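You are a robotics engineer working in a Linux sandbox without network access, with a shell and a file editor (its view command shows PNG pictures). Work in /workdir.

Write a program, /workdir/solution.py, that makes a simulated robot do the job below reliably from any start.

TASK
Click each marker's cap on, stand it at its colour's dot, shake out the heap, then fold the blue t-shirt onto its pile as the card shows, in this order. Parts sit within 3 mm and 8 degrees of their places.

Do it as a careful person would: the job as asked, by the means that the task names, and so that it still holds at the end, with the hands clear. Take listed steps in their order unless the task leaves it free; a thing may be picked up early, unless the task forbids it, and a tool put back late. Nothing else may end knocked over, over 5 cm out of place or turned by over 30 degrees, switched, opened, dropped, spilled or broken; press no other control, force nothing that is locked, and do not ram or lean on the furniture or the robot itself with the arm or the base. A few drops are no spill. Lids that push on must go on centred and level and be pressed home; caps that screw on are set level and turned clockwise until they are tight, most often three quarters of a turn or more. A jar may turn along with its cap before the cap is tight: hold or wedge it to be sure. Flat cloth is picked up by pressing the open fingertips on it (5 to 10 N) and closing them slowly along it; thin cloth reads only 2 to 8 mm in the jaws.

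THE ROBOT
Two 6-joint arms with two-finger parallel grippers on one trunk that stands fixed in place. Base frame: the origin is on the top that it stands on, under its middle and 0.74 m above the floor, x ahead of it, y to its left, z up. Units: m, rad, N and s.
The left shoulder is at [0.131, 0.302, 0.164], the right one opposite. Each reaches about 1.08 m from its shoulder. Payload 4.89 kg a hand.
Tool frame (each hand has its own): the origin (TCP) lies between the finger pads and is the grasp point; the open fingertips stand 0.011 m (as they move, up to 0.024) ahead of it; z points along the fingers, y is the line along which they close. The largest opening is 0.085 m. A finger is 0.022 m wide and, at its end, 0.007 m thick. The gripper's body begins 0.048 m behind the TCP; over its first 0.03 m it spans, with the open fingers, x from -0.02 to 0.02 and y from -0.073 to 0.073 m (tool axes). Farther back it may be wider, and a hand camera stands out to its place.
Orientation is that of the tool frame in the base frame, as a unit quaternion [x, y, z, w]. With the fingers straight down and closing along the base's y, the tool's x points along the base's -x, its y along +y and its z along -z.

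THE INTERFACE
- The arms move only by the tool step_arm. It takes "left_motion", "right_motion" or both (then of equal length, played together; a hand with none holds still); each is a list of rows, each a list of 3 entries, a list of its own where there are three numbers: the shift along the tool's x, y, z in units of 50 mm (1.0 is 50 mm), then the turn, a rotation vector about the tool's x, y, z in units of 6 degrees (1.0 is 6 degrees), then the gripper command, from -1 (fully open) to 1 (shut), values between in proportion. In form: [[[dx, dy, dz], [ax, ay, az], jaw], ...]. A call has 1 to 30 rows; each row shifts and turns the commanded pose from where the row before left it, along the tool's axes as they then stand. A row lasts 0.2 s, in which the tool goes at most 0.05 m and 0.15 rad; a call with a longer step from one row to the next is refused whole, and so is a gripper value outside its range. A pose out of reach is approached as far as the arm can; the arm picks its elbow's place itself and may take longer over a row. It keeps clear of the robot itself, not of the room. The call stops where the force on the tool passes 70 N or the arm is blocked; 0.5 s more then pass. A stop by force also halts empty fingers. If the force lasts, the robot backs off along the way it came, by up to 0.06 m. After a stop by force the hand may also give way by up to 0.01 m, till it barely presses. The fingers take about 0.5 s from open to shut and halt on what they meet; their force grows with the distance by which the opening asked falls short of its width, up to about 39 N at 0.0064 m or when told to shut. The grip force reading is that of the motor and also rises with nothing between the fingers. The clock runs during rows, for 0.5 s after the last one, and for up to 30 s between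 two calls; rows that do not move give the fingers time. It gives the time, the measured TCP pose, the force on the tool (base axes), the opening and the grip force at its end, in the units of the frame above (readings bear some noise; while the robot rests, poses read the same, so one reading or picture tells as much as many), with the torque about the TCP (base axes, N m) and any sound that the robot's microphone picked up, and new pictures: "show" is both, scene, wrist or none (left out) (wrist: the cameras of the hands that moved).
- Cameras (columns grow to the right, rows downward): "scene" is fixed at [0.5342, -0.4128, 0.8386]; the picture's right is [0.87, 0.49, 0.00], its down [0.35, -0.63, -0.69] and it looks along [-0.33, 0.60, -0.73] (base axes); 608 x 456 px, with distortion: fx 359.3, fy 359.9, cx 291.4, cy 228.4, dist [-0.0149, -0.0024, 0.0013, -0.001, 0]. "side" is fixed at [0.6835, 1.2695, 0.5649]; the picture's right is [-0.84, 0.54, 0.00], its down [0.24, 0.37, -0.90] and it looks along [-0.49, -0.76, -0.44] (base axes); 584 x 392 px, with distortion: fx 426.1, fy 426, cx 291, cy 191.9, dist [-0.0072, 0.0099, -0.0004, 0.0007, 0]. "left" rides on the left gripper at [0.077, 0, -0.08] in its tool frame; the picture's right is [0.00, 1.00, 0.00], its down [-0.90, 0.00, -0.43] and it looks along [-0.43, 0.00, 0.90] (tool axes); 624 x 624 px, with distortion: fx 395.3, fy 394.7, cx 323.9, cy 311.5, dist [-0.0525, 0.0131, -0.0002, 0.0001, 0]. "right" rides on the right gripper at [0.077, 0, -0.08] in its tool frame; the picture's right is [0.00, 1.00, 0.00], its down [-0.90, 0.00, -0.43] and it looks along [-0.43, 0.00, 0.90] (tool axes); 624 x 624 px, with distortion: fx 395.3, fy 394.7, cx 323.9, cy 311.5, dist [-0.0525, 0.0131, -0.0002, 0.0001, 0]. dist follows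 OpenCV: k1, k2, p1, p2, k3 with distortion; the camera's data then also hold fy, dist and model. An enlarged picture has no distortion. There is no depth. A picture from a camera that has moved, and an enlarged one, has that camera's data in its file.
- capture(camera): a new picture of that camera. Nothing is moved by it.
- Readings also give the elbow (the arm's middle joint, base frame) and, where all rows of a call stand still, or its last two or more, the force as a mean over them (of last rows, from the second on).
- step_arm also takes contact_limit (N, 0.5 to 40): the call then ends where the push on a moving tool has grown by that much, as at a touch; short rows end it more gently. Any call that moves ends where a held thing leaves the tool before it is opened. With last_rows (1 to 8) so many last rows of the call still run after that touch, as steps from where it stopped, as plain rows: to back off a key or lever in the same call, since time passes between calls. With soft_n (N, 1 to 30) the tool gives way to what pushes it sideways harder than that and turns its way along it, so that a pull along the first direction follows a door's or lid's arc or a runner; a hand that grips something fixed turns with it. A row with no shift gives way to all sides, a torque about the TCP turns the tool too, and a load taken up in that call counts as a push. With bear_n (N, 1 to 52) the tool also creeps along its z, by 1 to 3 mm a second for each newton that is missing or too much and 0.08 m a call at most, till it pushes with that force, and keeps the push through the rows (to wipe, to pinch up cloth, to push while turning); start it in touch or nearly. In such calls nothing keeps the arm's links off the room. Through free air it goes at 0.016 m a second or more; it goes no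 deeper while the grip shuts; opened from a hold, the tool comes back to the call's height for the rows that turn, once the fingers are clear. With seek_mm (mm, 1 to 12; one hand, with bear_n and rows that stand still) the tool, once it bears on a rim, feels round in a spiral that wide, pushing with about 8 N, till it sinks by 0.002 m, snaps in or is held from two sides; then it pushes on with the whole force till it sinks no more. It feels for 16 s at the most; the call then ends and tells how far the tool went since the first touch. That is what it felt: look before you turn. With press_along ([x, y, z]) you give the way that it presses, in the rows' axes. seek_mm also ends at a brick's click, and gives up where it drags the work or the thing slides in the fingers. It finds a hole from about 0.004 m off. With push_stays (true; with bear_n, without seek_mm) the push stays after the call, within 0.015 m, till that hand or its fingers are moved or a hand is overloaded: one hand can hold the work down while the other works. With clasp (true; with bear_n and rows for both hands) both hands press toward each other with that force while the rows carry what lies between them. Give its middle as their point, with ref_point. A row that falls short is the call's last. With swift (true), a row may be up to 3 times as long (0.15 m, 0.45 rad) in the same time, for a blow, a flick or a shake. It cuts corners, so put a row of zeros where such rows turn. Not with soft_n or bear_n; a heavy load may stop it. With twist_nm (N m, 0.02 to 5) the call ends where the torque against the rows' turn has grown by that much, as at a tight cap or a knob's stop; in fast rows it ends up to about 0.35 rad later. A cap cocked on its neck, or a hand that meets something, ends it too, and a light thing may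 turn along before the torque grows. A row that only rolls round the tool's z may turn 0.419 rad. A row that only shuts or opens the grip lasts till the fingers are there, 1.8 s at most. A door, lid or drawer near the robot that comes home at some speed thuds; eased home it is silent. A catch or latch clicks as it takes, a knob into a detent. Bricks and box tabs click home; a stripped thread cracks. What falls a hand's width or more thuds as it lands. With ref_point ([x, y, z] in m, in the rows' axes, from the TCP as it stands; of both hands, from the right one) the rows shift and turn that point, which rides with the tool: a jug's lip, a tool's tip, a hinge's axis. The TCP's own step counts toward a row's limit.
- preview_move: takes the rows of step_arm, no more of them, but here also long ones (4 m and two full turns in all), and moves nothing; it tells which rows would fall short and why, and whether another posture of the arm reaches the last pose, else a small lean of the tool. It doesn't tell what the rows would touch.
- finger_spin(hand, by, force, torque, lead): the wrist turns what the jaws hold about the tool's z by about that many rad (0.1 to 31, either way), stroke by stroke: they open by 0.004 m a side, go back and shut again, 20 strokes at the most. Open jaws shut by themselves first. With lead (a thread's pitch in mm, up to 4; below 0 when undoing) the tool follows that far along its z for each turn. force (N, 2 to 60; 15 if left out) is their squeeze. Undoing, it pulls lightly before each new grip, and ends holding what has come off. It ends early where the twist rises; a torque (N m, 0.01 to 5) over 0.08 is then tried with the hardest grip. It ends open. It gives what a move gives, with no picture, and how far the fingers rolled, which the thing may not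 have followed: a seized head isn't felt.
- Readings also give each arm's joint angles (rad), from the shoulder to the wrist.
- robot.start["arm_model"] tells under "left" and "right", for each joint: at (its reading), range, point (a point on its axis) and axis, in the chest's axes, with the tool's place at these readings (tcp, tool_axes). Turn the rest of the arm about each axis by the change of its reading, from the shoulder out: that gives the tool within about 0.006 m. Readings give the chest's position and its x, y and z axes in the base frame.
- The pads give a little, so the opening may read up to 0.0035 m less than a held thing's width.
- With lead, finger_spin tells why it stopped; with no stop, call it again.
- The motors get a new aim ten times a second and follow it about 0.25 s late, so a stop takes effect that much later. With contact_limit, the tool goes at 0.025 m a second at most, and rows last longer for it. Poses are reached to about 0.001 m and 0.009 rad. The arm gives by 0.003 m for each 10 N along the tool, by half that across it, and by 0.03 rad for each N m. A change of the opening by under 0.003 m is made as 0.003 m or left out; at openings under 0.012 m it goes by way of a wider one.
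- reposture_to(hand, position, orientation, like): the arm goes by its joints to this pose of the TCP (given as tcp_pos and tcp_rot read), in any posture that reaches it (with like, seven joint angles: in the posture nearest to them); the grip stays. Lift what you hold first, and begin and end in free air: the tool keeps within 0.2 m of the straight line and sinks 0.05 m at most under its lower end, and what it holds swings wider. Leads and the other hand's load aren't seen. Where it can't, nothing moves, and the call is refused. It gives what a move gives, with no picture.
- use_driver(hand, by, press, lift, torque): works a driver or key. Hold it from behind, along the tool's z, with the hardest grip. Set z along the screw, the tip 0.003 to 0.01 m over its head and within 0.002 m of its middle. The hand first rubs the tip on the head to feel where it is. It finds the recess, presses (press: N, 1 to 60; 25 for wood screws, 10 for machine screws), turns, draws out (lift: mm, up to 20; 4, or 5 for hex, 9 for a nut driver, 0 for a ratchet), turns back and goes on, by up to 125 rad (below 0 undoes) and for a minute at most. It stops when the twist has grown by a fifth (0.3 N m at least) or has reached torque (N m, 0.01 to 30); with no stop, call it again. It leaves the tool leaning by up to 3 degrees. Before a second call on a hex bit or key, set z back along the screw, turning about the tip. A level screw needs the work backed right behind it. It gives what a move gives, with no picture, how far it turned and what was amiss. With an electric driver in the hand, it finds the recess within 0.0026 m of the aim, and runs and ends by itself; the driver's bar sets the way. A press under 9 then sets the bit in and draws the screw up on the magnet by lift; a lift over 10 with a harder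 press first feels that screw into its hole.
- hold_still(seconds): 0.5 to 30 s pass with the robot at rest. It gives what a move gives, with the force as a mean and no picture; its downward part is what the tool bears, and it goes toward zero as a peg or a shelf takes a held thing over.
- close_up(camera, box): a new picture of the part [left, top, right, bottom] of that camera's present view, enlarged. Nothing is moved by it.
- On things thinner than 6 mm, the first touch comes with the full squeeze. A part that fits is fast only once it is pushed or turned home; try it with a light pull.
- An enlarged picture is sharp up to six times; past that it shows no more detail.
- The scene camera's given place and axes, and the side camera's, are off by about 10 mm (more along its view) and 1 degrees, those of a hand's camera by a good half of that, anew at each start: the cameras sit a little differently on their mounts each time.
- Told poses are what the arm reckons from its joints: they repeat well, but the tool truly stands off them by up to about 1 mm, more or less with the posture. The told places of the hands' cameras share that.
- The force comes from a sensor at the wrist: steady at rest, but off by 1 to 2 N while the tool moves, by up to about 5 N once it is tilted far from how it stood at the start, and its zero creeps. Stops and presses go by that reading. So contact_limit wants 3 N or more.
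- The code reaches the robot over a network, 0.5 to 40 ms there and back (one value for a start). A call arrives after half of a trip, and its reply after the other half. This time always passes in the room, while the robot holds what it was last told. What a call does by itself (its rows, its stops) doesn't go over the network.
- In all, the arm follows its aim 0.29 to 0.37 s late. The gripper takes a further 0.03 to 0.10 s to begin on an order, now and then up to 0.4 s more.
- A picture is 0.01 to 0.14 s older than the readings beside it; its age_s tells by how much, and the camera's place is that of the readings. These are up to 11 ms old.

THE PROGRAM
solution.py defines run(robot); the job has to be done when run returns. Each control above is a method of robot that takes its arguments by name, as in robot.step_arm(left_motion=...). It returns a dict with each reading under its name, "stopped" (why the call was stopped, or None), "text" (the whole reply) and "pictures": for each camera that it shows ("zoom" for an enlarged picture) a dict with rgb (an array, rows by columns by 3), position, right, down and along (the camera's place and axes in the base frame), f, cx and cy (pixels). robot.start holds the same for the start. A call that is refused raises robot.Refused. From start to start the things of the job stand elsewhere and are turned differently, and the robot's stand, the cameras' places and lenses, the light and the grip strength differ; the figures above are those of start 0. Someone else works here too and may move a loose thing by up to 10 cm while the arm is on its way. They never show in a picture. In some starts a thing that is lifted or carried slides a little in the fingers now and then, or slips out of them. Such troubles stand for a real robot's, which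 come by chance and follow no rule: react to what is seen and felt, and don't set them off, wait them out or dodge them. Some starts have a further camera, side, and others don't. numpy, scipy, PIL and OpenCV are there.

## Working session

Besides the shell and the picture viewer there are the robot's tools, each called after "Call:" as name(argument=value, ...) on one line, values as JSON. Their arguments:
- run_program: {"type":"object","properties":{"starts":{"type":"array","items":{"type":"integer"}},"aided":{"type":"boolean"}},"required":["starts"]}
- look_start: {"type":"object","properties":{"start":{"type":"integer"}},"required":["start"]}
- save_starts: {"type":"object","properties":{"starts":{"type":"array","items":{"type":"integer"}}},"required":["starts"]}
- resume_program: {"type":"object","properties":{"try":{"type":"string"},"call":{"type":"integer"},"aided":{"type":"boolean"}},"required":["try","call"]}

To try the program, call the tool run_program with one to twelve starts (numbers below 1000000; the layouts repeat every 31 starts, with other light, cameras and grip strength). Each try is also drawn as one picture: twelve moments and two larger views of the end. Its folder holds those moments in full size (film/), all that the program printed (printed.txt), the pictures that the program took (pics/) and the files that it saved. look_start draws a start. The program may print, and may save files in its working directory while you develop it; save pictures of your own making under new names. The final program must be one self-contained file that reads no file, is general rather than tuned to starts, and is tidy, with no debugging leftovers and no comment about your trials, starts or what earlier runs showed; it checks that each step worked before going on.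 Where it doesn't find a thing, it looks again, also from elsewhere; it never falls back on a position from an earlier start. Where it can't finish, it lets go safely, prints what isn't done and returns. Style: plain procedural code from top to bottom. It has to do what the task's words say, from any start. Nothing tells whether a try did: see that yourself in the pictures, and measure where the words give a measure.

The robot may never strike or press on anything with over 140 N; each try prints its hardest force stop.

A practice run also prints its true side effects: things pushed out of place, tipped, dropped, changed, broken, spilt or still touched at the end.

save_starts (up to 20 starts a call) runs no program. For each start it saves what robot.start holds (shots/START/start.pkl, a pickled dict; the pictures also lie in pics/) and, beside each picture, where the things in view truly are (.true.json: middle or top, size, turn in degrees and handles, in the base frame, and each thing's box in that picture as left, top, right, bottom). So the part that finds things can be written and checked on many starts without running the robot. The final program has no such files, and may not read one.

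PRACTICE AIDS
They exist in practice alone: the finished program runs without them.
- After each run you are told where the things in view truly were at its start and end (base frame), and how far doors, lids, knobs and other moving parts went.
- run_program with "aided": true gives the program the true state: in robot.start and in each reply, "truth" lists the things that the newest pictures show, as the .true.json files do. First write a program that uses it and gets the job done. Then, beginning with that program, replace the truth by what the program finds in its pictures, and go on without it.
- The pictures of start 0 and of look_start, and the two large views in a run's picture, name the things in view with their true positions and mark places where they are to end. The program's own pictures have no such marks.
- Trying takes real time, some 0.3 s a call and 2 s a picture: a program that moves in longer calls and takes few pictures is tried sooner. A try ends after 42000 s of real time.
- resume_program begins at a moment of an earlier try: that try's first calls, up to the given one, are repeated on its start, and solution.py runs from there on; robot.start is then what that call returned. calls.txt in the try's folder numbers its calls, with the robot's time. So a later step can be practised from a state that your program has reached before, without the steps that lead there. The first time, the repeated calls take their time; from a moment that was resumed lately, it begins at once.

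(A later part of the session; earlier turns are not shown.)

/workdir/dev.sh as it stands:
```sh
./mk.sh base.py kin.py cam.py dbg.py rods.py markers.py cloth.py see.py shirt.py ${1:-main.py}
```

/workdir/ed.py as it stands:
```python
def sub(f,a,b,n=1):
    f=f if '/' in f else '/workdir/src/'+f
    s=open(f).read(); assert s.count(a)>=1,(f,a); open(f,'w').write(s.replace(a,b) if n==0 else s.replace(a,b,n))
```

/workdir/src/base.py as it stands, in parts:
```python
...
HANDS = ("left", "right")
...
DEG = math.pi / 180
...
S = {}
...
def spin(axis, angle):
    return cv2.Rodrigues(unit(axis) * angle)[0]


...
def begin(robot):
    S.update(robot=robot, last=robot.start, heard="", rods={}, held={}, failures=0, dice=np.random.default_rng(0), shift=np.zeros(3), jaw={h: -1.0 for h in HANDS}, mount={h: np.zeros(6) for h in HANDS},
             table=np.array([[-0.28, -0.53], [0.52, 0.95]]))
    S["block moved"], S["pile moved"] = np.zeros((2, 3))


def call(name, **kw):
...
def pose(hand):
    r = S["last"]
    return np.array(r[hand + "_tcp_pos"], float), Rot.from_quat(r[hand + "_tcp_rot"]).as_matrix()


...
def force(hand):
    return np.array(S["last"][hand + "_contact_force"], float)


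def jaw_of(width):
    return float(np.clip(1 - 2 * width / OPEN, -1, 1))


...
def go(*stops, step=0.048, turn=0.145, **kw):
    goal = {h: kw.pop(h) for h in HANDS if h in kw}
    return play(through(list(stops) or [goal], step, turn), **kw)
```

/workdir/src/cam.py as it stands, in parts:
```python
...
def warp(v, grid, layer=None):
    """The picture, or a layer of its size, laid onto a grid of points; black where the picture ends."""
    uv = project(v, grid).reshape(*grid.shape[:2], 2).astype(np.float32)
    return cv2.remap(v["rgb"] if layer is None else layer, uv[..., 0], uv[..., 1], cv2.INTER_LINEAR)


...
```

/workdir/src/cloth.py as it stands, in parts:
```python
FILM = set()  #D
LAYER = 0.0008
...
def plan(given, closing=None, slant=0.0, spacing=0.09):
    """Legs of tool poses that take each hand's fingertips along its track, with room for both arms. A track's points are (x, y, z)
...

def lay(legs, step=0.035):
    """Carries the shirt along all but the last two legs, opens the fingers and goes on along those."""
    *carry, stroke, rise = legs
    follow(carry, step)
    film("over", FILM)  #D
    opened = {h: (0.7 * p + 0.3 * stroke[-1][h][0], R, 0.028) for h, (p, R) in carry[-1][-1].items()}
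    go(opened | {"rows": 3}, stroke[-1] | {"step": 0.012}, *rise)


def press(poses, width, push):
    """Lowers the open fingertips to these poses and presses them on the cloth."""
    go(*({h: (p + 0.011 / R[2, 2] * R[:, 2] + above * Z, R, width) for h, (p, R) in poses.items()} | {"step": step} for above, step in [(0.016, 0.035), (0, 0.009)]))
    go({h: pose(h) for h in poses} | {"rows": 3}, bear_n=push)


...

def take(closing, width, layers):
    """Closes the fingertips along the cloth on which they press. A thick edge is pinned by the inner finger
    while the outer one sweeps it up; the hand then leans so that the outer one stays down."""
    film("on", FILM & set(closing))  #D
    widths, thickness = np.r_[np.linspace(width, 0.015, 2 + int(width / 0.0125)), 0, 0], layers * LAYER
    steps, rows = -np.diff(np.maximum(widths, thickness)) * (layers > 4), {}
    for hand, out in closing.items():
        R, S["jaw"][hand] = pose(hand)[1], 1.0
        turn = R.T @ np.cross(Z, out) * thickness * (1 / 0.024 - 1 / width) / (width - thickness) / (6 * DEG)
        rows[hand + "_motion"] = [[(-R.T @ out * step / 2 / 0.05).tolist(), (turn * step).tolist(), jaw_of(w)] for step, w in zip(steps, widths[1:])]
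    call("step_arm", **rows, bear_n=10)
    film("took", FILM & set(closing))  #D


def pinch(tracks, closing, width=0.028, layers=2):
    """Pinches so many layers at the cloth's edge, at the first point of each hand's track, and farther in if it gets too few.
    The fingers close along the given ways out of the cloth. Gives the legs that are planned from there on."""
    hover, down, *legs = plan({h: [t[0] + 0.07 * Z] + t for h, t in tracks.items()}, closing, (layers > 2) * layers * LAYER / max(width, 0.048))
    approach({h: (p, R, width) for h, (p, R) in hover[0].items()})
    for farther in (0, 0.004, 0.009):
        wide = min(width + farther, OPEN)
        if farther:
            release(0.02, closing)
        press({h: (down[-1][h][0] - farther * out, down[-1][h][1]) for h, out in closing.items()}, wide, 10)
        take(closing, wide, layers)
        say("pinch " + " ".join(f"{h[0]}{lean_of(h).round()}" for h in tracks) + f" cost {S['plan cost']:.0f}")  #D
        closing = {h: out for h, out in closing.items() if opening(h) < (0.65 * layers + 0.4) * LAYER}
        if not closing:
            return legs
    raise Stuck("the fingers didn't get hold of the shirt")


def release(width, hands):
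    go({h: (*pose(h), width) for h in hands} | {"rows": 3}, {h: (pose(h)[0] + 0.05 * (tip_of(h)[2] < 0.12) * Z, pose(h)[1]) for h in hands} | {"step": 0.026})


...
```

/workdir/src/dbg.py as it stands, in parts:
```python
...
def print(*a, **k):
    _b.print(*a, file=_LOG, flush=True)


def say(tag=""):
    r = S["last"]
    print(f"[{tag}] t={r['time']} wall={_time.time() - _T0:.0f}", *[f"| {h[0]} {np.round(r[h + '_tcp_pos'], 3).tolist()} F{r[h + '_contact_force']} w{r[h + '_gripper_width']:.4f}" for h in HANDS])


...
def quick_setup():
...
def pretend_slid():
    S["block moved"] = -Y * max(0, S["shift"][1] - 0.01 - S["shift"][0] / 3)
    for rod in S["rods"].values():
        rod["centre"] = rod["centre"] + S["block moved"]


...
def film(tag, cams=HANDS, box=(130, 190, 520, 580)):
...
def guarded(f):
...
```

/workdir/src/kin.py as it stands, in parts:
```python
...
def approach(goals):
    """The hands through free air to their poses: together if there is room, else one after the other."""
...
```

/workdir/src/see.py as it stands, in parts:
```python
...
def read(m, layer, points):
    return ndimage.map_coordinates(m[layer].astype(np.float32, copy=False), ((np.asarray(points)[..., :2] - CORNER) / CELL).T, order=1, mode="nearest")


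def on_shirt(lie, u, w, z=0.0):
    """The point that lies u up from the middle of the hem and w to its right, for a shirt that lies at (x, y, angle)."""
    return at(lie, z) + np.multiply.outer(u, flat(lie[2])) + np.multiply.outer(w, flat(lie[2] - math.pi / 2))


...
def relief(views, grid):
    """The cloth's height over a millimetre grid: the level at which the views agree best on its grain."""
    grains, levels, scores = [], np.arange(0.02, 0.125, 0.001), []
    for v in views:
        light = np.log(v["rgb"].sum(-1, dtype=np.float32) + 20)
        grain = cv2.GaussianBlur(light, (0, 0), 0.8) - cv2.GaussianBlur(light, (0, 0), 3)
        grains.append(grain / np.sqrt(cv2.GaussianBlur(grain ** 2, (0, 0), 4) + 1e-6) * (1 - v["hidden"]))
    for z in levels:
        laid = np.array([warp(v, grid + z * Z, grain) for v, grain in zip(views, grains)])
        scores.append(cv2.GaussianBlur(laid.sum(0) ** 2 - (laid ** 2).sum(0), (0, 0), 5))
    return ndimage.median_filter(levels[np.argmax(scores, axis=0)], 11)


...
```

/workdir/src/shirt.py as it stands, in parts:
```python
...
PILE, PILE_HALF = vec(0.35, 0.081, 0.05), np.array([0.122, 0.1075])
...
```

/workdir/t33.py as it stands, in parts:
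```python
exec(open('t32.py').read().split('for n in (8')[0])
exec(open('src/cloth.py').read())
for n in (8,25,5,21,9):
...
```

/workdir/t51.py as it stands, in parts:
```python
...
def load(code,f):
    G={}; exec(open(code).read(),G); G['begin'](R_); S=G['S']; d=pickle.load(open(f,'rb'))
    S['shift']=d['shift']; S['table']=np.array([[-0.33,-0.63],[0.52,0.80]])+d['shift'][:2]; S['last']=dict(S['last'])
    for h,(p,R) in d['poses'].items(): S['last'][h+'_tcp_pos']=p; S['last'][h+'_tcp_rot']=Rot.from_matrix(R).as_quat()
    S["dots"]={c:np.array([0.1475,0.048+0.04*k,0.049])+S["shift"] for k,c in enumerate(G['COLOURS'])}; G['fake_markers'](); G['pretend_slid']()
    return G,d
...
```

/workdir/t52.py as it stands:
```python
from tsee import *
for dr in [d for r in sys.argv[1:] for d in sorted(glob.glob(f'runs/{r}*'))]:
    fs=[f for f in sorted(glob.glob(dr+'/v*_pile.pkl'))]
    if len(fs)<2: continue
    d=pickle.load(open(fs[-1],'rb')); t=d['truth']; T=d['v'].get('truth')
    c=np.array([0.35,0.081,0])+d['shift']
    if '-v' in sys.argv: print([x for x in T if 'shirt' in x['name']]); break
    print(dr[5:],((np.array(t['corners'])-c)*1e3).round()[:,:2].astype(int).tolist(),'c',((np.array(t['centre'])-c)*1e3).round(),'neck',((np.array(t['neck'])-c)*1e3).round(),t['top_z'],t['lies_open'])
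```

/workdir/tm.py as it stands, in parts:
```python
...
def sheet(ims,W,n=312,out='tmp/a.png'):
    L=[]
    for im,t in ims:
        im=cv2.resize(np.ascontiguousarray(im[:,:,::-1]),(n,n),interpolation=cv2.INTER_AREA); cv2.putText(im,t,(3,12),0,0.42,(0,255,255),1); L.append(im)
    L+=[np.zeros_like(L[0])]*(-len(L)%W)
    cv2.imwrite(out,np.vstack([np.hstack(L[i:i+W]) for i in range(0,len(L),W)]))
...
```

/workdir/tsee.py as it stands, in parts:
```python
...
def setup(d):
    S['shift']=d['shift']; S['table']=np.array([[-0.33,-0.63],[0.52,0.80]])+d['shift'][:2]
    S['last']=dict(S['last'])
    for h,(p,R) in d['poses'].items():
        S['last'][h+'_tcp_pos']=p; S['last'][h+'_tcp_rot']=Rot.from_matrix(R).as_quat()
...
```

View /workdir/tmp/a.png

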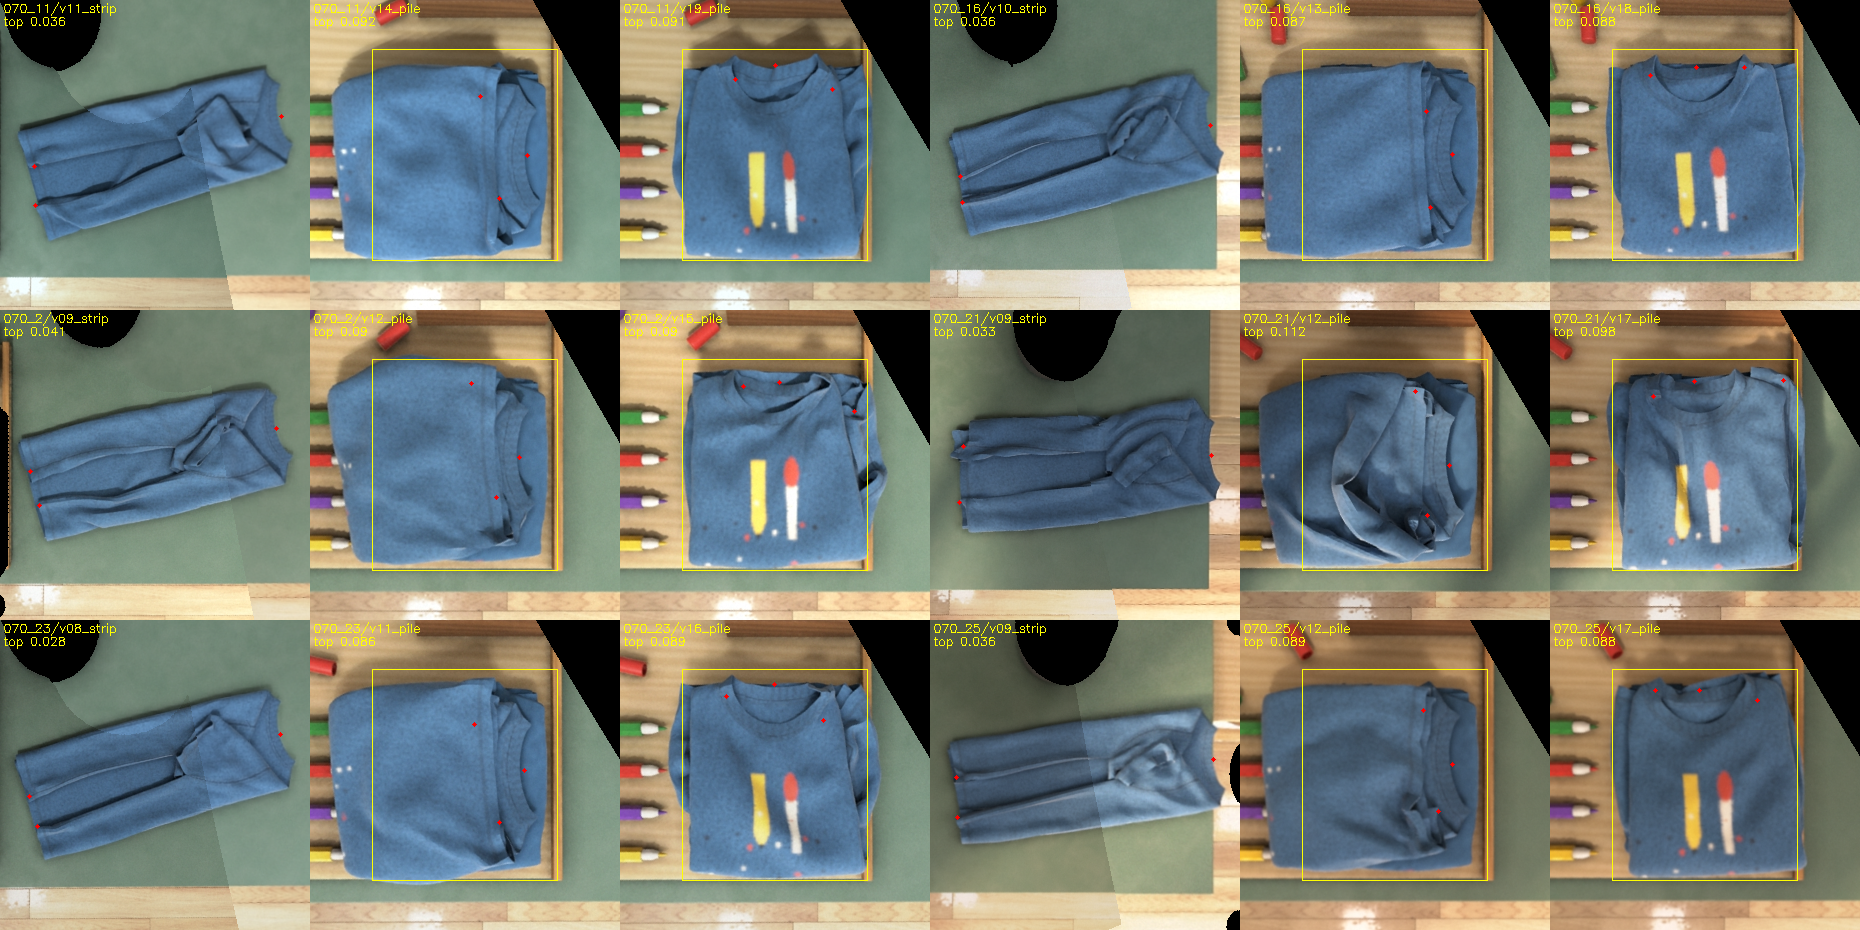

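```bash
cd /workdir && python - <<'E'
import cv2,numpy as np
ims=[cv2.imread(f'runs/073_start{k}/sheet.png')[-260:] for k in (29,27,12,30)]
cv2.imwrite('tmp/a.png',np.vstack(ims))
E
for k in 29 27 12; do grep -A8 "^neck off" runs/073_start$k/log.txt | cut -c1-330; done
```

```text
neck off [-0.02   0.009] 90.37286262100314 0.4489349405698546 0.0011443700515160419 {'right': np.float64(-0.08666858426733363), 'left': np.float64(0.08415531953935895)}
[pinch l[180.  -1.] r[  0. -14.] cost 3] t=739.7 wall=4516 | l [0.295, 0.044, 0.08] F[0.6, 2.6, 6.1] w0.0084 | r [0.445, 0.045, 0.08] F[0.0, 2.8, 6.9] w0.0067
   truth hang l [0.483 0.112 0.287] [92. -0.] r [ 0.487 -0.045  0.288] [271. -15.] [[0.499, -0.015, 0.29], [0.484, 0.1, 0.287]] [0.5, 0.112, 0.236] 0.318
[pile] t=768.5 wall=4855 | l [-0.095, 0.901, 0.299] F[-0.2, -0.7, 0.0] w0.0853 | r [0.398, -0.049, 0.351] F[0.6, -0.6, 0.5] w0.0853
   truth pile {'corners': [[0.486, -0.039, 0.064], [0.451, 0.126, 0.068], [0.25, 0.127, 0.056], [0.244, -0.072, 0.06]], 'top_z': 0.118, 'own_corners': [[0.233, -0.03, 0.068], [0.272, 0.091, 0.064], [0.415, 0.034, 0.1], [0.391, 0.007, 0.064]], 'lies_open': 0.27, 'neck': [0.343, 0.103, 0.081]}
[stereo] t=774.4 wall=4861 | l [-0.1, 0.9, 0.3] F[-0.3, -0.7, -0.1] w0.0853 | r [0.476, 0.029, 0.274] F[0.2, -1.7, 0.9] w0.0853
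   truth stereo {'corners': [[0.486, -0.039, 0.064], [0.451, 0.126, 0.068], [0.25, 0.127, 0.056], [0.244, -0.072, 0.06]], 'top_z': 0.118, 'own_corners': [[0.233, -0.03, 0.068], [0.272, 0.091, 0.064], [0.415, 0.034, 0.1], [0.391, 0.007, 0.064]], 'lies_open': 0.27, 'neck': [0.343, 0.103, 0.081]}
heights 0.07300000000000005 0.11200000000000009 (np.int64(14), np.int64(158)) low 0.05200000000000003 collar 0.05703666666666671
[stereo] t=792.8 wall=4982 | l [-0.1, 0.9, 0.3] F[0.0, 0.0, -0.3] w0.0853 | r [0.477, 0.03, 0.273] F[-0.4, -1.7, 0.5] w0.0853
neck off [-0.    -0.014] 96.38679933158411 0.4416297675008868 0.0005222027366942201 {'right': np.float64(-0.07882846612602055), 'left': np.float64(0.07952612396218779)}
[pinch l[187.  -0.] r[  6. -14.] cost 9] t=816.7 wall=4044 | l [0.271, 0.188, 0.081] F[-0.1, 5.0, 6.1] w0.0076 | r [0.419, 0.207, 0.082] F[-2.2, 3.7, 7.0] w0.0076
   truth hang l [0.484 0.261 0.287] [91. -0.] r [0.488 0.106 0.287] [271. -14.] [[0.488, 0.134, 0.303], [0.483, 0.227, 0.291]] [0.5, 0.199, 0.281] 0.319
[pile] t=847.5 wall=4560 | l [-0.097, 0.9, 0.301] F[0.2, 0.7, 0.3] w0.0851 | r [0.397, 0.103, 0.351] F[-0.5, 0.8, 0.3] w0.0851
   truth pile {'corners': [[0.446, 0.124, 0.067], [0.404, 0.324, 0.054], [0.204, 0.273, 0.051], [0.232, 0.081, 0.058]], 'top_z': 0.084, 'own_corners': [[0.226, 0.131, 0.059], [0.226, 0.227, 0.057], [0.328, 0.18, 0.065], [0.323, 0.234, 0.06]], 'lies_open': 0.27, 'neck': [0.216, 0.193, 0.036]}
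[stereo] t=853.4 wall=4568 | l [-0.1, 0.9, 0.299] F[0.1, 1.1, -0.1] w0.0851 | r [0.476, 0.182, 0.273] F[-0.5, 0.2, -0.5] w0.0851
   truth stereo {'corners': [[0.446, 0.124, 0.067], [0.404, 0.324, 0.054], [0.204, 0.273, 0.051], [0.232, 0.081, 0.058]], 'top_z': 0.084, 'own_corners': [[0.226, 0.131, 0.059], [0.226, 0.227, 0.057], [0.328, 0.18, 0.065], [0.323, 0.234, 0.06]], 'lies_open': 0.27, 'neck': [0.216, 0.193, 0.036]}
heights 0.07400000000000005 0.10200000000000008 (np.int64(0), np.int64(13)) low 0.054000000000000034 collar 0.06908500000000005
[stereo] t=871.2 wall=4660 | l [-0.1, 0.9, 0.299] F[-0.9, 0.5, 0.3] w0.0851 | r [0.476, 0.182, 0.273] F[-1.5, -0.1, -0.3] w0.0851
neck off [-0.003  0.008] 96.34631465001048 0.4493662401684907 -0.0011595545002514246 {'right': np.float64(-0.0811592625215423), 'left': np.float64(0.09058854090943806)}
[pinch l[186.  -0.] r[  6. -14.] cost 6] t=764.1 wall=4138 | l [0.319, 0.137, 0.08] F[1.2, 3.0, 5.5] w0.0053 | r [0.468, 0.156, 0.081] F[-1.9, 3.7, 6.9] w0.0081
   truth hang l [0.532 0.213 0.289] [91.  0.] r [0.535 0.056 0.286] [271. -15.] [[0.534, 0.08, 0.301], [0.529, 0.228, 0.278]] [0.543, 0.122, 0.29] 0.315
[pile] t=792.1 wall=4619 | l [-0.101, 0.899, 0.302] F[0.2, -0.1, 1.1] w0.0853 | r [0.446, 0.052, 0.351] F[-0.6, -0.1, -1.3] w0.0853
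   truth pile {'corners': [[0.515, 0.026, 0.057], [0.505, 0.242, 0.055], [0.295, 0.236, 0.06], [0.29, 0.028, 0.055]], 'top_z': 0.087, 'own_corners': [[0.306, 0.078, 0.057], [0.33, 0.225, 0.067], [0.402, 0.108, 0.059], [0.408, 0.189, 0.056]], 'lies_open': 0.3, 'neck': [0.29, 0.125, 0.056]}
[stereo] t=797.4 wall=4625 | l [-0.1, 0.9, 0.3] F[-0.2, 0.0, 1.1] w0.0853 | r [0.524, 0.132, 0.274] F[-1.2, -1.3, -1.2] w0.0853
   truth stereo {'corners': [[0.515, 0.026, 0.057], [0.505, 0.242, 0.055], [0.295, 0.236, 0.06], [0.29, 0.028, 0.055]], 'top_z': 0.087, 'own_corners': [[0.306, 0.078, 0.057], [0.33, 0.225, 0.067], [0.402, 0.108, 0.059], [0.408, 0.189, 0.056]], 'lies_open': 0.3, 'neck': [0.29, 0.125, 0.056]}
heights 0.07500000000000005 0.08400000000000006 (np.int64(9), np.int64(0)) low 0.06800000000000005 collar 0.06682750000000004
[pile] t=801.5 wall=4631 | l [-0.1, 0.899, 0.3] F[-0.3, 0.6, 0.8] w0.0853 | r [0.447, 0.053, 0.351] F[-0.1, -0.1, -1.1] w0.0853
```

View /workdir/tmp/a.png

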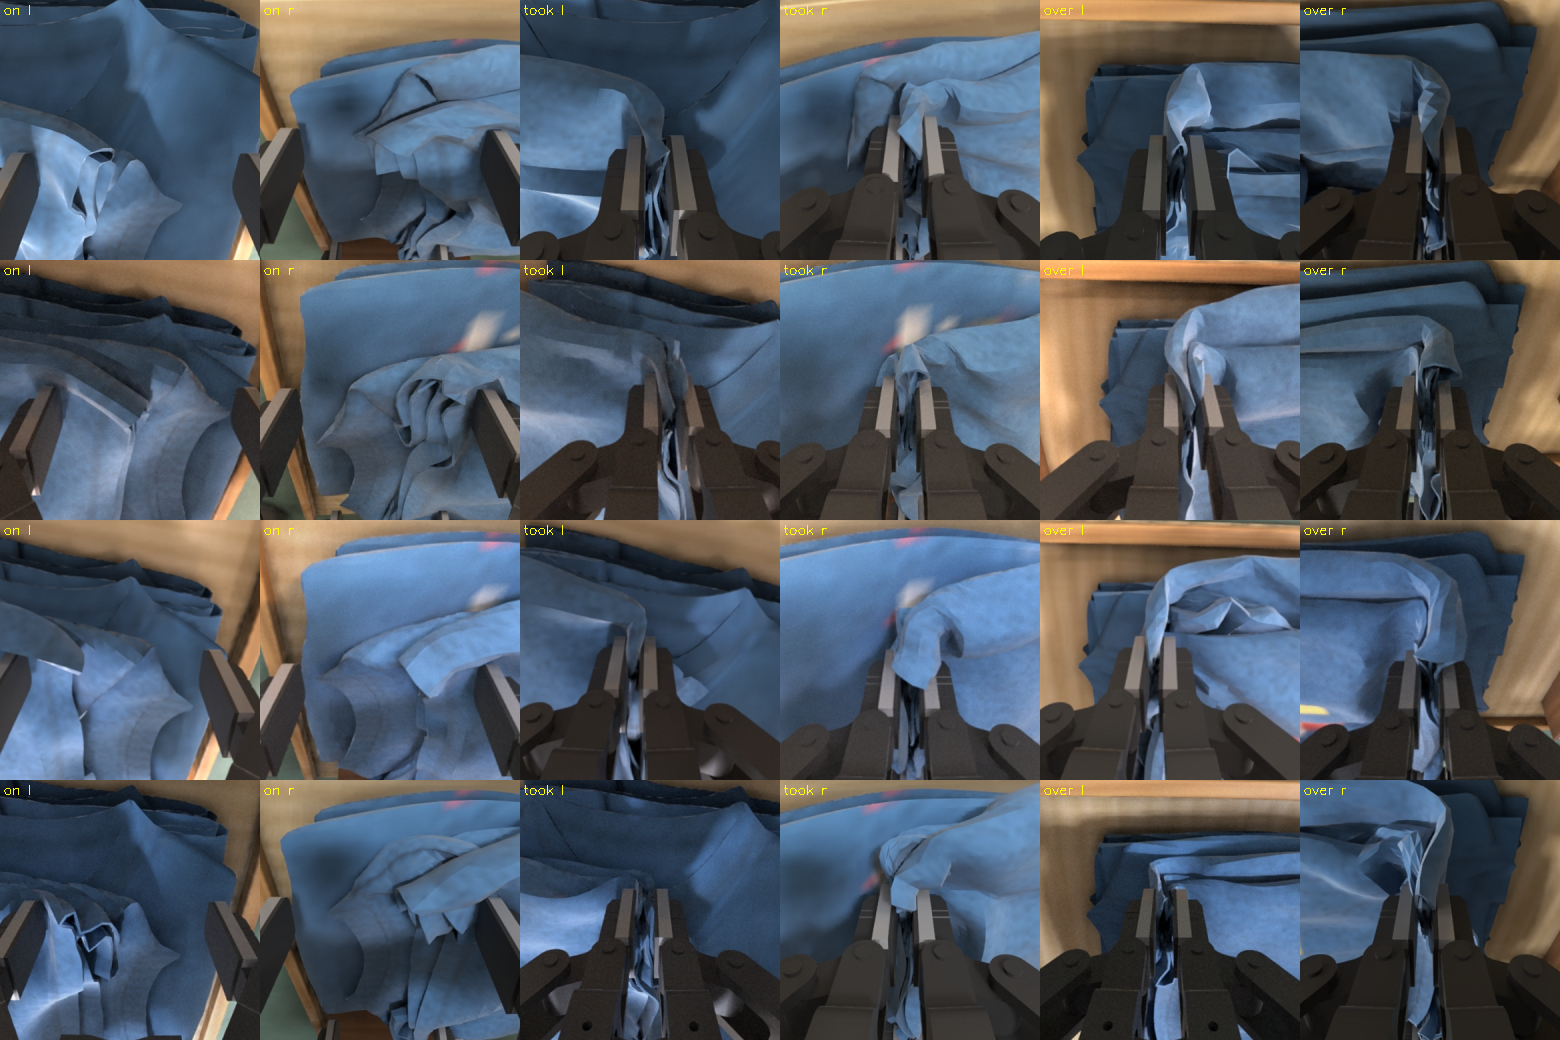

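```bash
cd /workdir && python t52.py 073 -v; tail -5 runs/073_start29/calls.txt | cut -c1-300; grep -n "torque" src/*.py | grep -v _v | head; cat tsee.py | head -30; python - <<'E'
import pickle,glob
f=glob.glob('/workdir/shots/*/start.pkl')[0]
d=pickle.load(open(f,'rb')); print(d.keys())
E
```

```text
[{'name': 'blue t-shirt', 'centre': [0.41, 0.131, 0.063], 'corners': [[0.515, 0.026, 0.057], [0.505, 0.242, 0.055], [0.295, 0.236, 0.06], [0.29, 0.028, 0.055]], 'top_z': 0.087, 'own_corners': [[0.306, 0.078, 0.057], [0.33, 0.225, 0.067], [0.402, 0.108, 0.059], [0.408, 0.189, 0.056]], 'lies_open': 0.3, 'neck': [0.29, 0.125, 0.056]}, {'name': 'folded blue t-shirt', 'centre': [0.4, 0.13, 0.04], 'size': [0.215, 0.244, 0.021], 'yaw': 91.0, 'tilt': 0, 'foot_top_z': [0.03, 0.05]}, {'name': 'folded blue t-shirt', 'centre': [0.392, 0.126, 0.019], 'size': [0.215, 0.244, 0.021], 'yaw': 89.0, 'tilt': 0, 'foot_top_z': [0.007, 0.031]}]
402 832.4 s step_arm
403 832.4 s capture
404 834.3 s step_arm
405 835.9 s step_arm
406 838.8 s step_arm
import sys, pickle, numpy as np, time, glob, cv2
from tools import sheet
G={}
exec(''.join(open('src/'+f).read() for f in ['base.py','kin.py','cam.py','rods.py','markers.py','cloth.py','see.py']),G)
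globals().update(G)
np.set_printoptions(precision=3,suppress=True,linewidth=200)
class R_: start=pickle.load(open('shots/0/start.pkl','rb'))
begin(R_)
def setup(d):
    S['shift']=d['shift']; S['table']=np.array([[-0.33,-0.63],[0.52,0.80]])+d['shift'][:2]
    S['last']=dict(S['last'])
    for h,(p,R) in d['poses'].items():
        S['last'][h+'_tcp_pos']=p; S['last'][h+'_tcp_rot']=Rot.from_matrix(R).as_quat()
def draw(m,marks=(),text='',box=None):
    im=np.ascontiguousarray(m['rgb'][:,:,::-1]); im[(np.abs(m['outside'])<0.0012)&m['seen']]=(255,255,255)
    for pts,col in marks:
        for p in np.reshape(pts,(-1,3)): cv2.circle(im,tuple(((p[:2]-CORNER)/CELL).round().astype(int)[::-1].tolist()),1,col,-1)
    lo=((np.array(box or [-0.1,0.18])+[0,S['shift'][1]]-CORNER)/CELL).astype(int)
    im=im[lo[0]:lo[0]+360,lo[1]:lo[1]+340].copy()
    for k,t in enumerate(text.split('\n')): cv2.putText(im,t,(3,13+14*k),0,0.42,(0,255,255),1)
    return im
if __name__=='__main__':
    ims=[]
    for f in [f for a in sys.argv[1:] for f in sorted(glob.glob(a))]:
        d=pickle.load(open(f,'rb')); setup(d)
        views=d.get('views') or [dict(d['v'],hidden=hidden_in(d['v'],True))]
        t=time.time(); m=cloth_map(views,0.003); t1=time.time()
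        if m is None: print(f,'none'); continue
        res=[(match(m,*side_piece(s)),s) for s in (1,-1)]
        (lie,miss),s=max(res,key=lambda r:agreement(r[0][1],0.008))
dict_keys(['stopped', 'text', 'time', 'left_tcp_pos', 'left_tcp_rot', 'left_contact_force', 'left_wrist_torque', 'left_gripper_width', 'left_grip_force', 'left_joint angles', 'left_elbow', 'right_tcp_pos', 'right_tcp_rot', 'right_contact_force', 'right_wrist_torque', 'right_gripper_width', 'right_grip_force', 'right_joint angles', 'right_elbow', 'chest position', 'chest axes', 'head pan, tilt', 'pictures', 'arm_model'])
```

```bash
cd /workdir && cat > t57.py <<'E'
from tsee import *
import matplotlib
def relief2(views, grid, sig=5):
    grains, levels, scores = [], np.arange(0.035, 0.125, 0.001), []
    for v in views:
        light = np.log(v["rgb"].sum(-1, dtype=np.float32) + 20)
        grain = cv2.GaussianBlur(light, (0, 0), 0.8) - cv2.GaussianBlur(light, (0, 0), 3)
        grains.append(grain / np.sqrt(cv2.GaussianBlur(grain ** 2, (0, 0), 4) + 1e-6) * (1 - v["hidden"]))
    for z in levels:
        laid = np.array([warp(v, grid + z * Z, grain) for v, grain in zip(views, grains)])
        scores.append(cv2.GaussianBlur(laid.sum(0) ** 2 - (laid ** 2).sum(0), (0, 0), sig))
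    return levels,np.array(scores)/6
out=[]
for f in sorted(glob.glob('runs/07[03]_*/v*_stereo.pkl')):
    d=pickle.load(open(f,'rb')); setup(d)
    pile=np.r_[np.array([0.35,0.081])+d['shift'][:2],np.pi]
    grid=on_shirt(pile,*np.mgrid[-0.10:0.10:0.001,-0.08:0.08:0.001])
    lv,sc=relief2(d['views'],grid)
    out.append((f,d['truth']['top_z'],lv,sc.astype(np.float16)))
pickle.dump(out,open('tmp/rel.pkl','wb'))
E
sed -i 's/import matplotlib//' t57.py; python t57.py; cat > t58.py <<'E'
import pickle,numpy as np,cv2
from scipy import ndimage
ims=[]
for f,top,lv,sc in pickle.load(open('tmp/rel.pkl','rb')):
    sc=sc.astype(np.float32)
    sc=ndimage.gaussian_filter1d(sc,1.0,axis=0)
    h=ndimage.median_filter(lv[sc.argmax(0)],11); c=sc.max(0)
    even=ndimage.maximum_filter(h,3)-ndimage.minimum_filter(h,3)<0.0045
    lab,n=ndimage.label(even); area=np.bincount(lab.ravel()); conf=ndimage.mean(c,lab,np.arange(n+1)); area[0]=0
    ok=(area[lab]>900)|((conf[lab]>0.75*np.median(c))&(area[lab]>100))
    ok&=c>0.35*np.median(c)
    print(f[5:],top,f"{np.median(h):.3f} {h.max():.3f} {h[ok].max():.3f} ok {ok.mean():.2f} c {np.median(c):.2f}")
    im=cv2.applyColorMap(np.clip((h-0.045)/0.065*255,0,255).astype(np.uint8),cv2.COLORMAP_TURBO); im[~ok]//=3
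    im=np.ascontiguousarray(im[::-1]); cv2.putText(im,f[5:8]+f[14:20]+f" {top}",(2,195),0,0.4,(255,255,255),1); ims.append(im)
ims+=[ims[0]*0]*(-len(ims)%11)
cv2.imwrite('tmp/a.png',np.vstack([np.hstack(ims[i:i+11]) for i in range(0,len(ims),11)]))
E
python t58.py
```

```text
070_start11/v16_stereo.pkl 0.094 0.076 0.105 0.093 ok 0.98 c 0.63
070_start11/v17_stereo.pkl 0.091 0.075 0.099 0.092 ok 0.99 c 0.63
070_start11/v18_stereo.pkl 0.091 0.074 0.093 0.093 ok 0.99 c 0.63
070_start16/v15_stereo.pkl 0.092 0.075 0.124 0.093 ok 0.99 c 0.52
070_start16/v16_stereo.pkl 0.091 0.074 0.107 0.090 ok 0.99 c 0.59
070_start16/v17_stereo.pkl 0.088 0.072 0.105 0.085 ok 1.00 c 0.51
070_start2/v14_stereo.pkl 0.09 0.075 0.085 0.085 ok 0.99 c 0.60
070_start21/v14_stereo.pkl 0.098 0.075 0.105 0.105 ok 0.98 c 0.63
070_start21/v15_stereo.pkl 0.098 0.075 0.105 0.093 ok 0.98 c 0.63
070_start21/v16_stereo.pkl 0.098 0.075 0.105 0.094 ok 0.98 c 0.65
070_start23/v13_stereo.pkl 0.089 0.069 0.105 0.087 ok 0.98 c 0.50
070_start23/v14_stereo.pkl 0.089 0.070 0.106 0.087 ok 0.99 c 0.55
070_start23/v15_stereo.pkl 0.089 0.069 0.106 0.086 ok 0.97 c 0.50
070_start25/v14_stereo.pkl 0.089 0.076 0.117 0.089 ok 0.98 c 0.64
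070_start25/v15_stereo.pkl 0.088 0.075 0.108 0.087 ok 0.99 c 0.64
070_start25/v16_stereo.pkl 0.088 0.074 0.115 0.087 ok 0.99 c 0.64
073_start12/v22_stereo.pkl 0.087 0.075 0.085 0.085 ok 0.99 c 0.61
073_start13/v23_stereo.pkl 0.089 0.077 0.090 0.090 ok 1.00 c 0.69
073_start22/v17_stereo.pkl -0.645 0.041 0.109 0.052 ok 0.99 c 0.64
073_start22/v24_stereo.pkl -0.645 0.041 0.109 0.050 ok 0.99 c 0.66
073_start22/v31_stereo.pkl -0.645 0.043 0.052 0.052 ok 0.99 c 0.66
073_start22/v38_stereo.pkl -0.645 0.042 0.051 0.051 ok 0.99 c 0.64
073_start22/v45_stereo.pkl -0.645 0.042 0.053 0.053 ok 1.00 c 0.65
073_start22/v52_stereo.pkl -0.645 0.042 0.052 0.052 ok 0.99 c 0.65
073_start27/v25_stereo.pkl 0.084 0.074 0.124 0.084 ok 0.97 c 0.47
073_start27/v26_stereo.pkl 0.083 0.075 0.124 0.084 ok 0.98 c 0.54
073_start29/v22_stereo.pkl 0.118 0.073 0.112 0.112 ok 0.94 c 0.46
073_start29/v23_stereo.pkl 0.111 0.072 0.105 0.105 ok 0.95 c 0.47
073_start29/v24_stereo.pkl 0.111 0.072 0.104 0.104 ok 0.95 c 0.53
073_start3/v26_stereo.pkl 0.096 0.079 0.106 0.101 ok 0.95 c 0.69
073_start3/v27_stereo.pkl 0.096 0.079 0.107 0.101 ok 0.96 c 0.69
073_start3/v28_stereo.pkl 0.09 0.079 0.107 0.092 ok 0.98 c 0.67
073_start30/v23_stereo.pkl 0.088 0.072 0.088 0.086 ok 0.99 c 0.69
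073_start30/v24_stereo.pkl 0.088 0.073 0.093 0.088 ok 1.00 c 0.70
073_start30/v25_stereo.pkl 0.088 0.072 0.094 0.087 ok 0.99 c 0.69
073_start4/v29_stereo.pkl 0.091 0.075 0.103 0.090 ok 0.99 c 0.65
073_start4/v30_stereo.pkl 0.089 0.074 0.106 0.089 ok 0.99 c 0.61
073_start4/v31_stereo.pkl 0.089 0.074 0.105 0.089 ok 0.99 c 0.62
```

View /workdir/tmp/a.png

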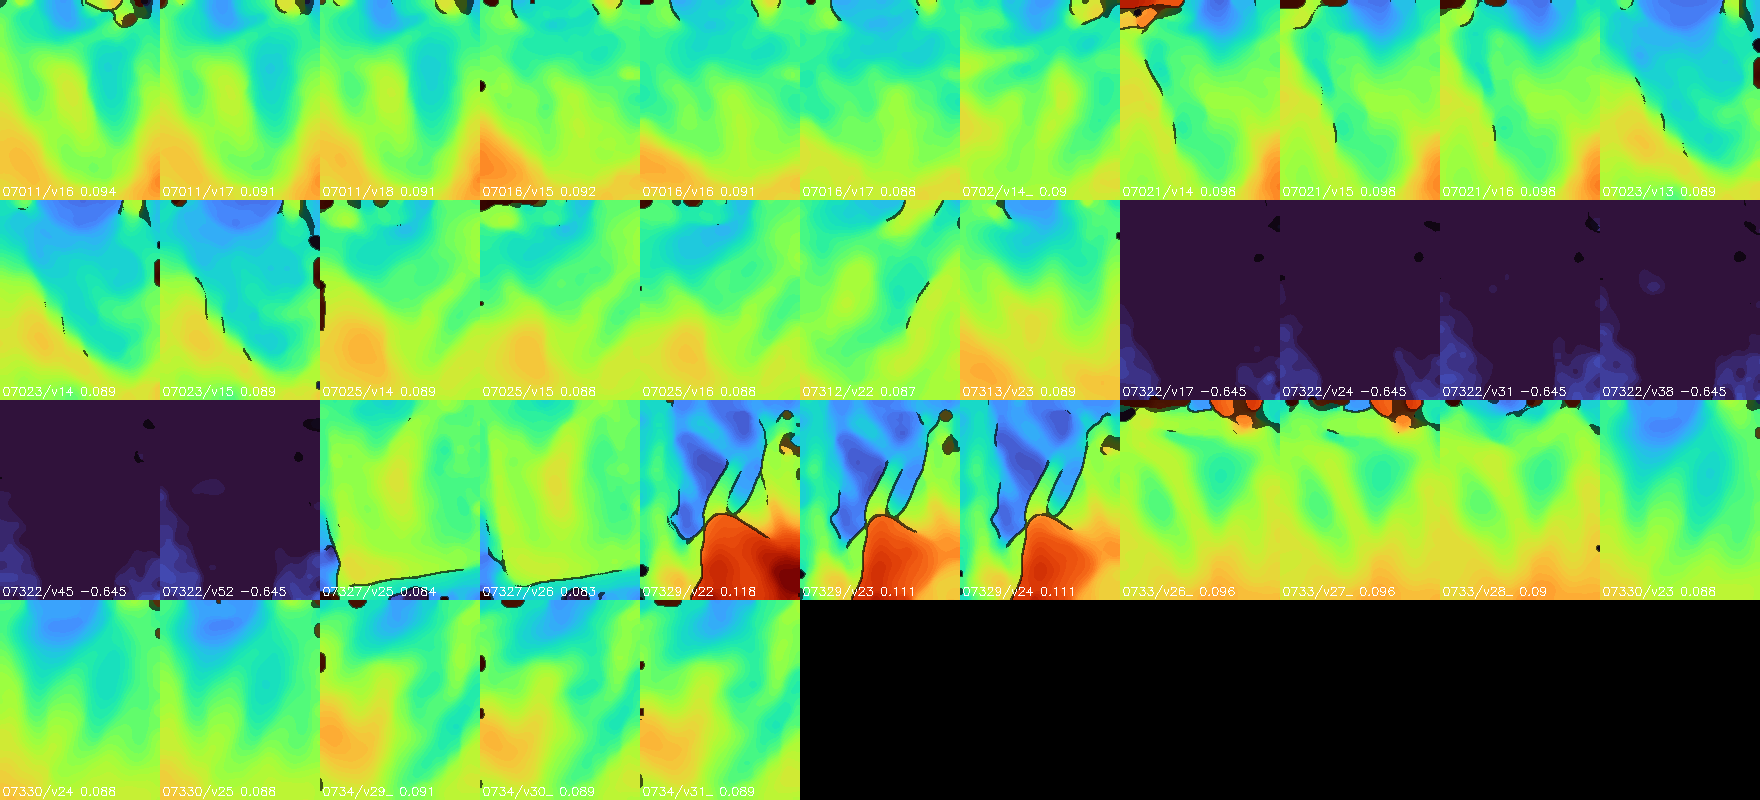

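```bash
cd /workdir && cp src/shirt.py src/shirt_v5.py && cp src/cloth.py src/cloth_v8.py && cp src/see.py src/see_v2.py && python - <<'E'
from ed import sub
sub('see.py','''    return ndimage.median_filter(levels[np.argmax(scores, axis=0)], 11)
''','''    heights = ndimage.median_filter(levels[ndimage.gaussian_filter1d(scores, 1, axis=0).argmax(0)], 11)
    patches = ndimage.label(ndimage.morphological_gradient(heights, 3) < 0.0045)[0]
    stray = (patches == 0) | (np.bincount(patches.ravel())[patches] < 900)
    return heights[tuple(ndimage.distance_transform_edt(stray, return_indices=True)[1])]
''')
sub('see.py','np.arange(0.02, 0.125, 0.001)','np.arange(0.03, 0.125, 0.001)')
sub('base.py','''def jaw_of(''','''def torque(hand):
    return np.array(S["last"][hand + "_wrist_torque"], float)


def jaw_of(''')
s=open('src/cloth.py').read()
a,b=s.index('def take('),s.index('def pinch(')
s=s[:a]+'''def ground(closing, width):
    """Leans each pressing hand about its inner finger till the outer one bears too. Gives how far the outer fingers had to sink."""
    sunk = dict.fromkeys(closing, 0.0)
    for _ in range(4):
        print("share", *[f"{h[0]} {torque(h) @ np.cross(Z, out) / width / 5:.2f} {force(h)} {torque(h)}" for h, out in closing.items()])  #D
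        sink = {h: 0.0018 * (torque(h) @ np.cross(Z, out) > 3 * width) for h, out in closing.items()}
        if not any(sink.values()):
            break
        go({h: (pose(h)[0] - sink[h] / 2 * Z, spin(np.cross(Z, out), sink[h] / width) @ pose(h)[1]) for h, out in closing.items()} | {"rows": 3}, bear_n=10)
        sunk = {h: sunk[h] + sink[h] for h in closing}
    return sunk


def take(closing, width, layers):
    """Closes the fingertips along the cloth on which they press. A thick edge is pinned by the inner finger
    while the outer one sweeps it up; the hand then leans so that the outer one stays down."""
    sunk = ground(closing, width) if layers > 4 else {}
    film("on", FILM & set(closing))  #D
    widths, rows = np.r_[np.linspace(width, 0.015, 2 + int(width / 0.0125)), 0, 0], {}
    for hand, out in closing.items():
        R, S["jaw"][hand], thickness = pose(hand)[1], 1.0, layers * LAYER + sunk.get(hand, 0)
        steps = -np.diff(np.maximum(widths, thickness)) * (layers > 4)
        turn = R.T @ np.cross(Z, out) * thickness * (1 / 0.024 - 1 / width) / (width - thickness) / (6 * DEG)
        rows[hand + "_motion"] = [[(-R.T @ out * step / 2 / 0.05).tolist(), (turn * step).tolist(), jaw_of(w)] for step, w in zip(steps, widths[1:])]
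    call("step_arm", **rows, bear_n=10)
    film("took", FILM & set(closing))  #D


'''+s[b:]
open('src/cloth.py','w').write(s)
sub('cloth.py','def lay(legs, step=0.035):','def lay(legs, step, width=0.028):')
sub('cloth.py','R, 0.028) for h, (p, R) in carry','R, width) for h, (p, R) in carry')
E
cat > src/q1.py <<'E'


def run(robot):
    begin(robot)
    def job():
        quick_setup()
        pretend_slid()
        pile = PILE + S["shift"]
        closing = {h: Y for h in HANDS}
        for slant in (0.08, -0.04):
            hover, down = plan({h: [pile + s * X + 0.07 * Z, pile + s * X] for h, s in [("left", -0.078), ("right", 0.078)]}, closing, slant)
            approach({h: (p, R, 0.084) for h, (p, R) in hover[0].items()})
            print("free", [(force(h), torque(h)) for h in HANDS])
            press(down[-1], 0.084, 10)
            print(slant, ground(closing, 0.084))
            say("pressed")
            release(0.084, HANDS)
    guarded(job)
E
./dev.sh q1.py
```

```text
(no output)
```

Call:
run_program(starts=[1,4], aided=true)

```text
start 1: the program ran to its end; ended at 47 s after 29 calls; force stops 0; side effects: none; picture: runs/075_start1/film.png
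truly, at the start (base frame, m): red marker middle [0.34, -0.121, 0.017], turned 104.0 degrees; yellow marker middle [0.45, -0.121, 0.017], turned 104.0 degrees; green marker middle [0.285, -0.121, 0.017], turned 104.0 degrees; purple marker middle [0.395, -0.121, 0.017], turned 104.0 degrees; red marker cap middle [0.175, -0.004, 0.018], turned 82.0 degrees; yellow marker cap middle [0.137, -0.036, 0.018], turned -166.0 degrees; green marker cap middle [0.228, -0.165, 0.019], turned 161.0 degrees; purple marker cap middle [0.03, -0.103, 0.01], turned -60.0 degrees; blue t-shirt middle [0.052, 0.956, -0.005], its own corners (two of the hem, then the upper outer ends) [[0.037, 0.877, -0.038], [0.029, 0.954, -0.039], [0.152, 0.96, -0.039], [-0.028, 0.905, -0.037]], the middle of its top edge [0.116, 1.041, -0.038], 17% lying open; folded blue t-shirt middle [0.35, 0.081, 0.04], turned 91.0 degrees; folded blue t-shirt middle [0.342, 0.076, 0.019], turned 89.0 degrees; class board middle [0.285, -0.002, 0.011], turned 90.0 degrees
truly, at the end (base frame, m): red marker middle [0.34, -0.121, 0.017], turned 104.0 degrees; yellow marker middle [0.45, -0.121, 0.017], turned 104.0 degrees; green marker middle [0.285, -0.121, 0.017], turned 104.0 degrees; purple marker middle [0.395, -0.121, 0.017], turned 104.0 degrees; red marker cap middle [0.175, -0.004, 0.018], turned 82.0 degrees; yellow marker cap middle [0.137, -0.036, 0.018], turned -166.0 degrees; green marker cap middle [0.228, -0.165, 0.019], turned 161.0 degrees; purple marker cap middle [0.03, -0.103, 0.01], turned -60.0 degrees; blue t-shirt middle [0.052, 0.956, -0.005], its own corners (two of the hem, then the upper outer ends) [[0.037, 0.877, -0.038], [0.029, 0.954, -0.039], [0.152, 0.96, -0.039], [-0.028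, 0.905, -0.037]], the middle of its top edge [0.116, 1.041, -0.038], 17% lying open; folded blue t-shirt middle [0.35, 0.081, 0.04], turned 91.0 degrees; folded blue t-shirt middle [0.342, 0.076, 0.019], turned 89.0 degrees; class board middle [0.285, -0.002, 0.011], turned 90.0 degrees; marker block middle [0.127, 0.108, 0.029], turned 90.0 degrees

start 4: the program ran to its end; ended at 43 s after 25 calls; force stops 0; side effects: none; picture: runs/075_start4/film.png
truly, at the start (base frame, m): red marker middle [0.34, -0.021, 0.017], turned 105.0 degrees; yellow marker middle [0.45, -0.021, 0.017], turned 105.0 degrees; green marker middle [0.285, -0.021, 0.017], turned 105.0 degrees; purple marker middle [0.395, -0.021, 0.017], turned 105.0 degrees; red marker cap middle [0.179, -0.015, 0.019], turned -179.0 degrees; yellow marker cap middle [0.12, 0.053, 0.019], turned 173.0 degrees; green marker cap middle [0.21, -0.052, 0.03], turned -90.0 degrees; purple marker cap middle [0.109, -0.055, 0.019], turned 76.0 degrees; blue t-shirt middle [-0.03, 1.029, -0.005], its own corners (two of the hem, then the upper outer ends) [[-0.036, 0.948, -0.038], [-0.053, 1.025, -0.039], [0.069, 1.044, -0.039], [-0.104, 0.97, -0.037]], the middle of its top edge [0.024, 1.12, -0.038], 17% lying open; folded blue t-shirt middle [0.35, 0.181, 0.04], turned 91.0 degrees; folded blue t-shirt middle [0.342, 0.176, 0.019], turned 89.0 degrees; class board middle [0.285, 0.098, 0.011], turned 90.0 degrees; marker block middle [0.127, 0.208, 0.029], turned 90.0 degrees
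truly, at the end (base frame, m): red marker middle [0.34, -0.021, 0.017], turned 105.0 degrees; yellow marker middle [0.45, -0.021, 0.017], turned 105.0 degrees; green marker middle [0.285, -0.021, 0.017], turned 105.0 degrees; purple marker middle [0.395, -0.021, 0.017], turned 105.0 degrees; red marker cap middle [0.179, -0.015, 0.019], turned -179.0 degrees; yellow marker cap middle [0.12, 0.053, 0.019], turned 173.0 degrees; green marker cap middle [0.21, -0.052, 0.03], turned -90.0 degrees; purple marker cap middle [0.109, -0.055, 0.019], turned 76.0 degrees; blue t-shirt middle [-0.03, 1.029, -0.005], its own corners (two of the hem, then the upper outer ends) [[-0.036, 0.948, -0.038], [-0.053, 1.025, -0.039], [0.069, 1.044, -0.039], [-0.104, 0.97, -0.037]], the middle of its top edge [0.024, 1.12, -0.038], 17% lying open; folded blue t-shirt middle [0.35, 0.181, 0.04], turned 91.0 degrees; folded blue t-shirt middle [0.342, 0.176, 0.019], turned 89.0 degrees; class board middle [0.285, 0.098, 0.011], turned 90.0 degrees; marker block middle [0.127, 0.208, 0.029], turned 90.0 degrees
```

```bash
cd /workdir && tail -n 14 runs/075*/log.txt | cut -c1-250
```

```text
==> runs/075_start1/log.txt <==
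free [(array([-0.6,  0.4, -0.1]), array([-0.05, -0.08,  0.  ])), (array([ 0. , -0.1, -0.3]), array([ 0.01,  0.05, -0.02]))]
share l 0.00 [-0.2  0.   0.5] [ 0.   -0.04  0.01] r 0.07 [0.  0.3 0.5] [-0.03  0.01  0.01]
0.08 {'left': 0.0, 'right': 0.0}
[pressed] t=39.6 wall=35 | l [0.272, 0.084, 0.074] F[-0.2, 0.0, 0.5] w0.0853 | r [0.424, 0.082, 0.075] F[0.0, 0.3, 0.5] w0.0853
free [(array([ 0.7,  0.5, -0.1]), array([-0.07,  0.1 , -0.02])), (array([ 0. ,  0.2, -0.6]), array([-0.03,  0.05, -0.01]))]
share l 0.10 [ 0.   0.3 -0.2] [-0.04 -0.01  0.  ] r 0.10 [ 0.1  0.4 -0.2] [-0.04  0.05  0.01]
-0.04 {'left': 0.0, 'right': 0.0}
[pressed] t=45.3 wall=39 | l [0.272, 0.08, 0.075] F[0.0, 0.3, -0.2] w0.0853 | r [0.423, 0.08, 0.075] F[0.1, 0.4, -0.2] w0.0853

==> runs/075_start4/log.txt <==
free [(array([0.3, 0.3, 0. ]), array([-0.06,  0.06, -0.01])), (array([ 0.8, -0.3,  0.1]), array([0.1 , 0.11, 0.  ]))]
share l -0.10 [ 0.  -0.3  0.3] [0.04 0.   0.01] r -0.10 [0.4 0.1 0.2] [0.04 0.05 0.  ]
0.08 {'left': 0.0, 'right': 0.0}
[pressed] t=35.9 wall=30 | l [0.272, 0.183, 0.075] F[0.0, -0.3, 0.3] w0.0853 | r [0.423, 0.183, 0.075] F[0.4, 0.1, 0.2] w0.0853
free [(array([-0.4,  0.1, -0.4]), array([-0.03, -0.05, -0.01])), (array([ 0.8, -0.3, -0.6]), array([ 0.08,  0.13, -0.01]))]
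share l 0.05 [-0.3  0.   0. ] [-0.02 -0.03  0.03] r -0.26 [ 0.9 -0.5 -0.1] [ 0.11  0.16 -0.01]
-0.04 {'left': 0.0, 'right': 0.0}
[pressed] t=41.5 wall=34 | l [0.272, 0.18, 0.076] F[-0.3, 0.0, 0.0] w0.0853 | r [0.422, 0.18, 0.074] F[0.9, -0.5, -0.1] w0.0853
```

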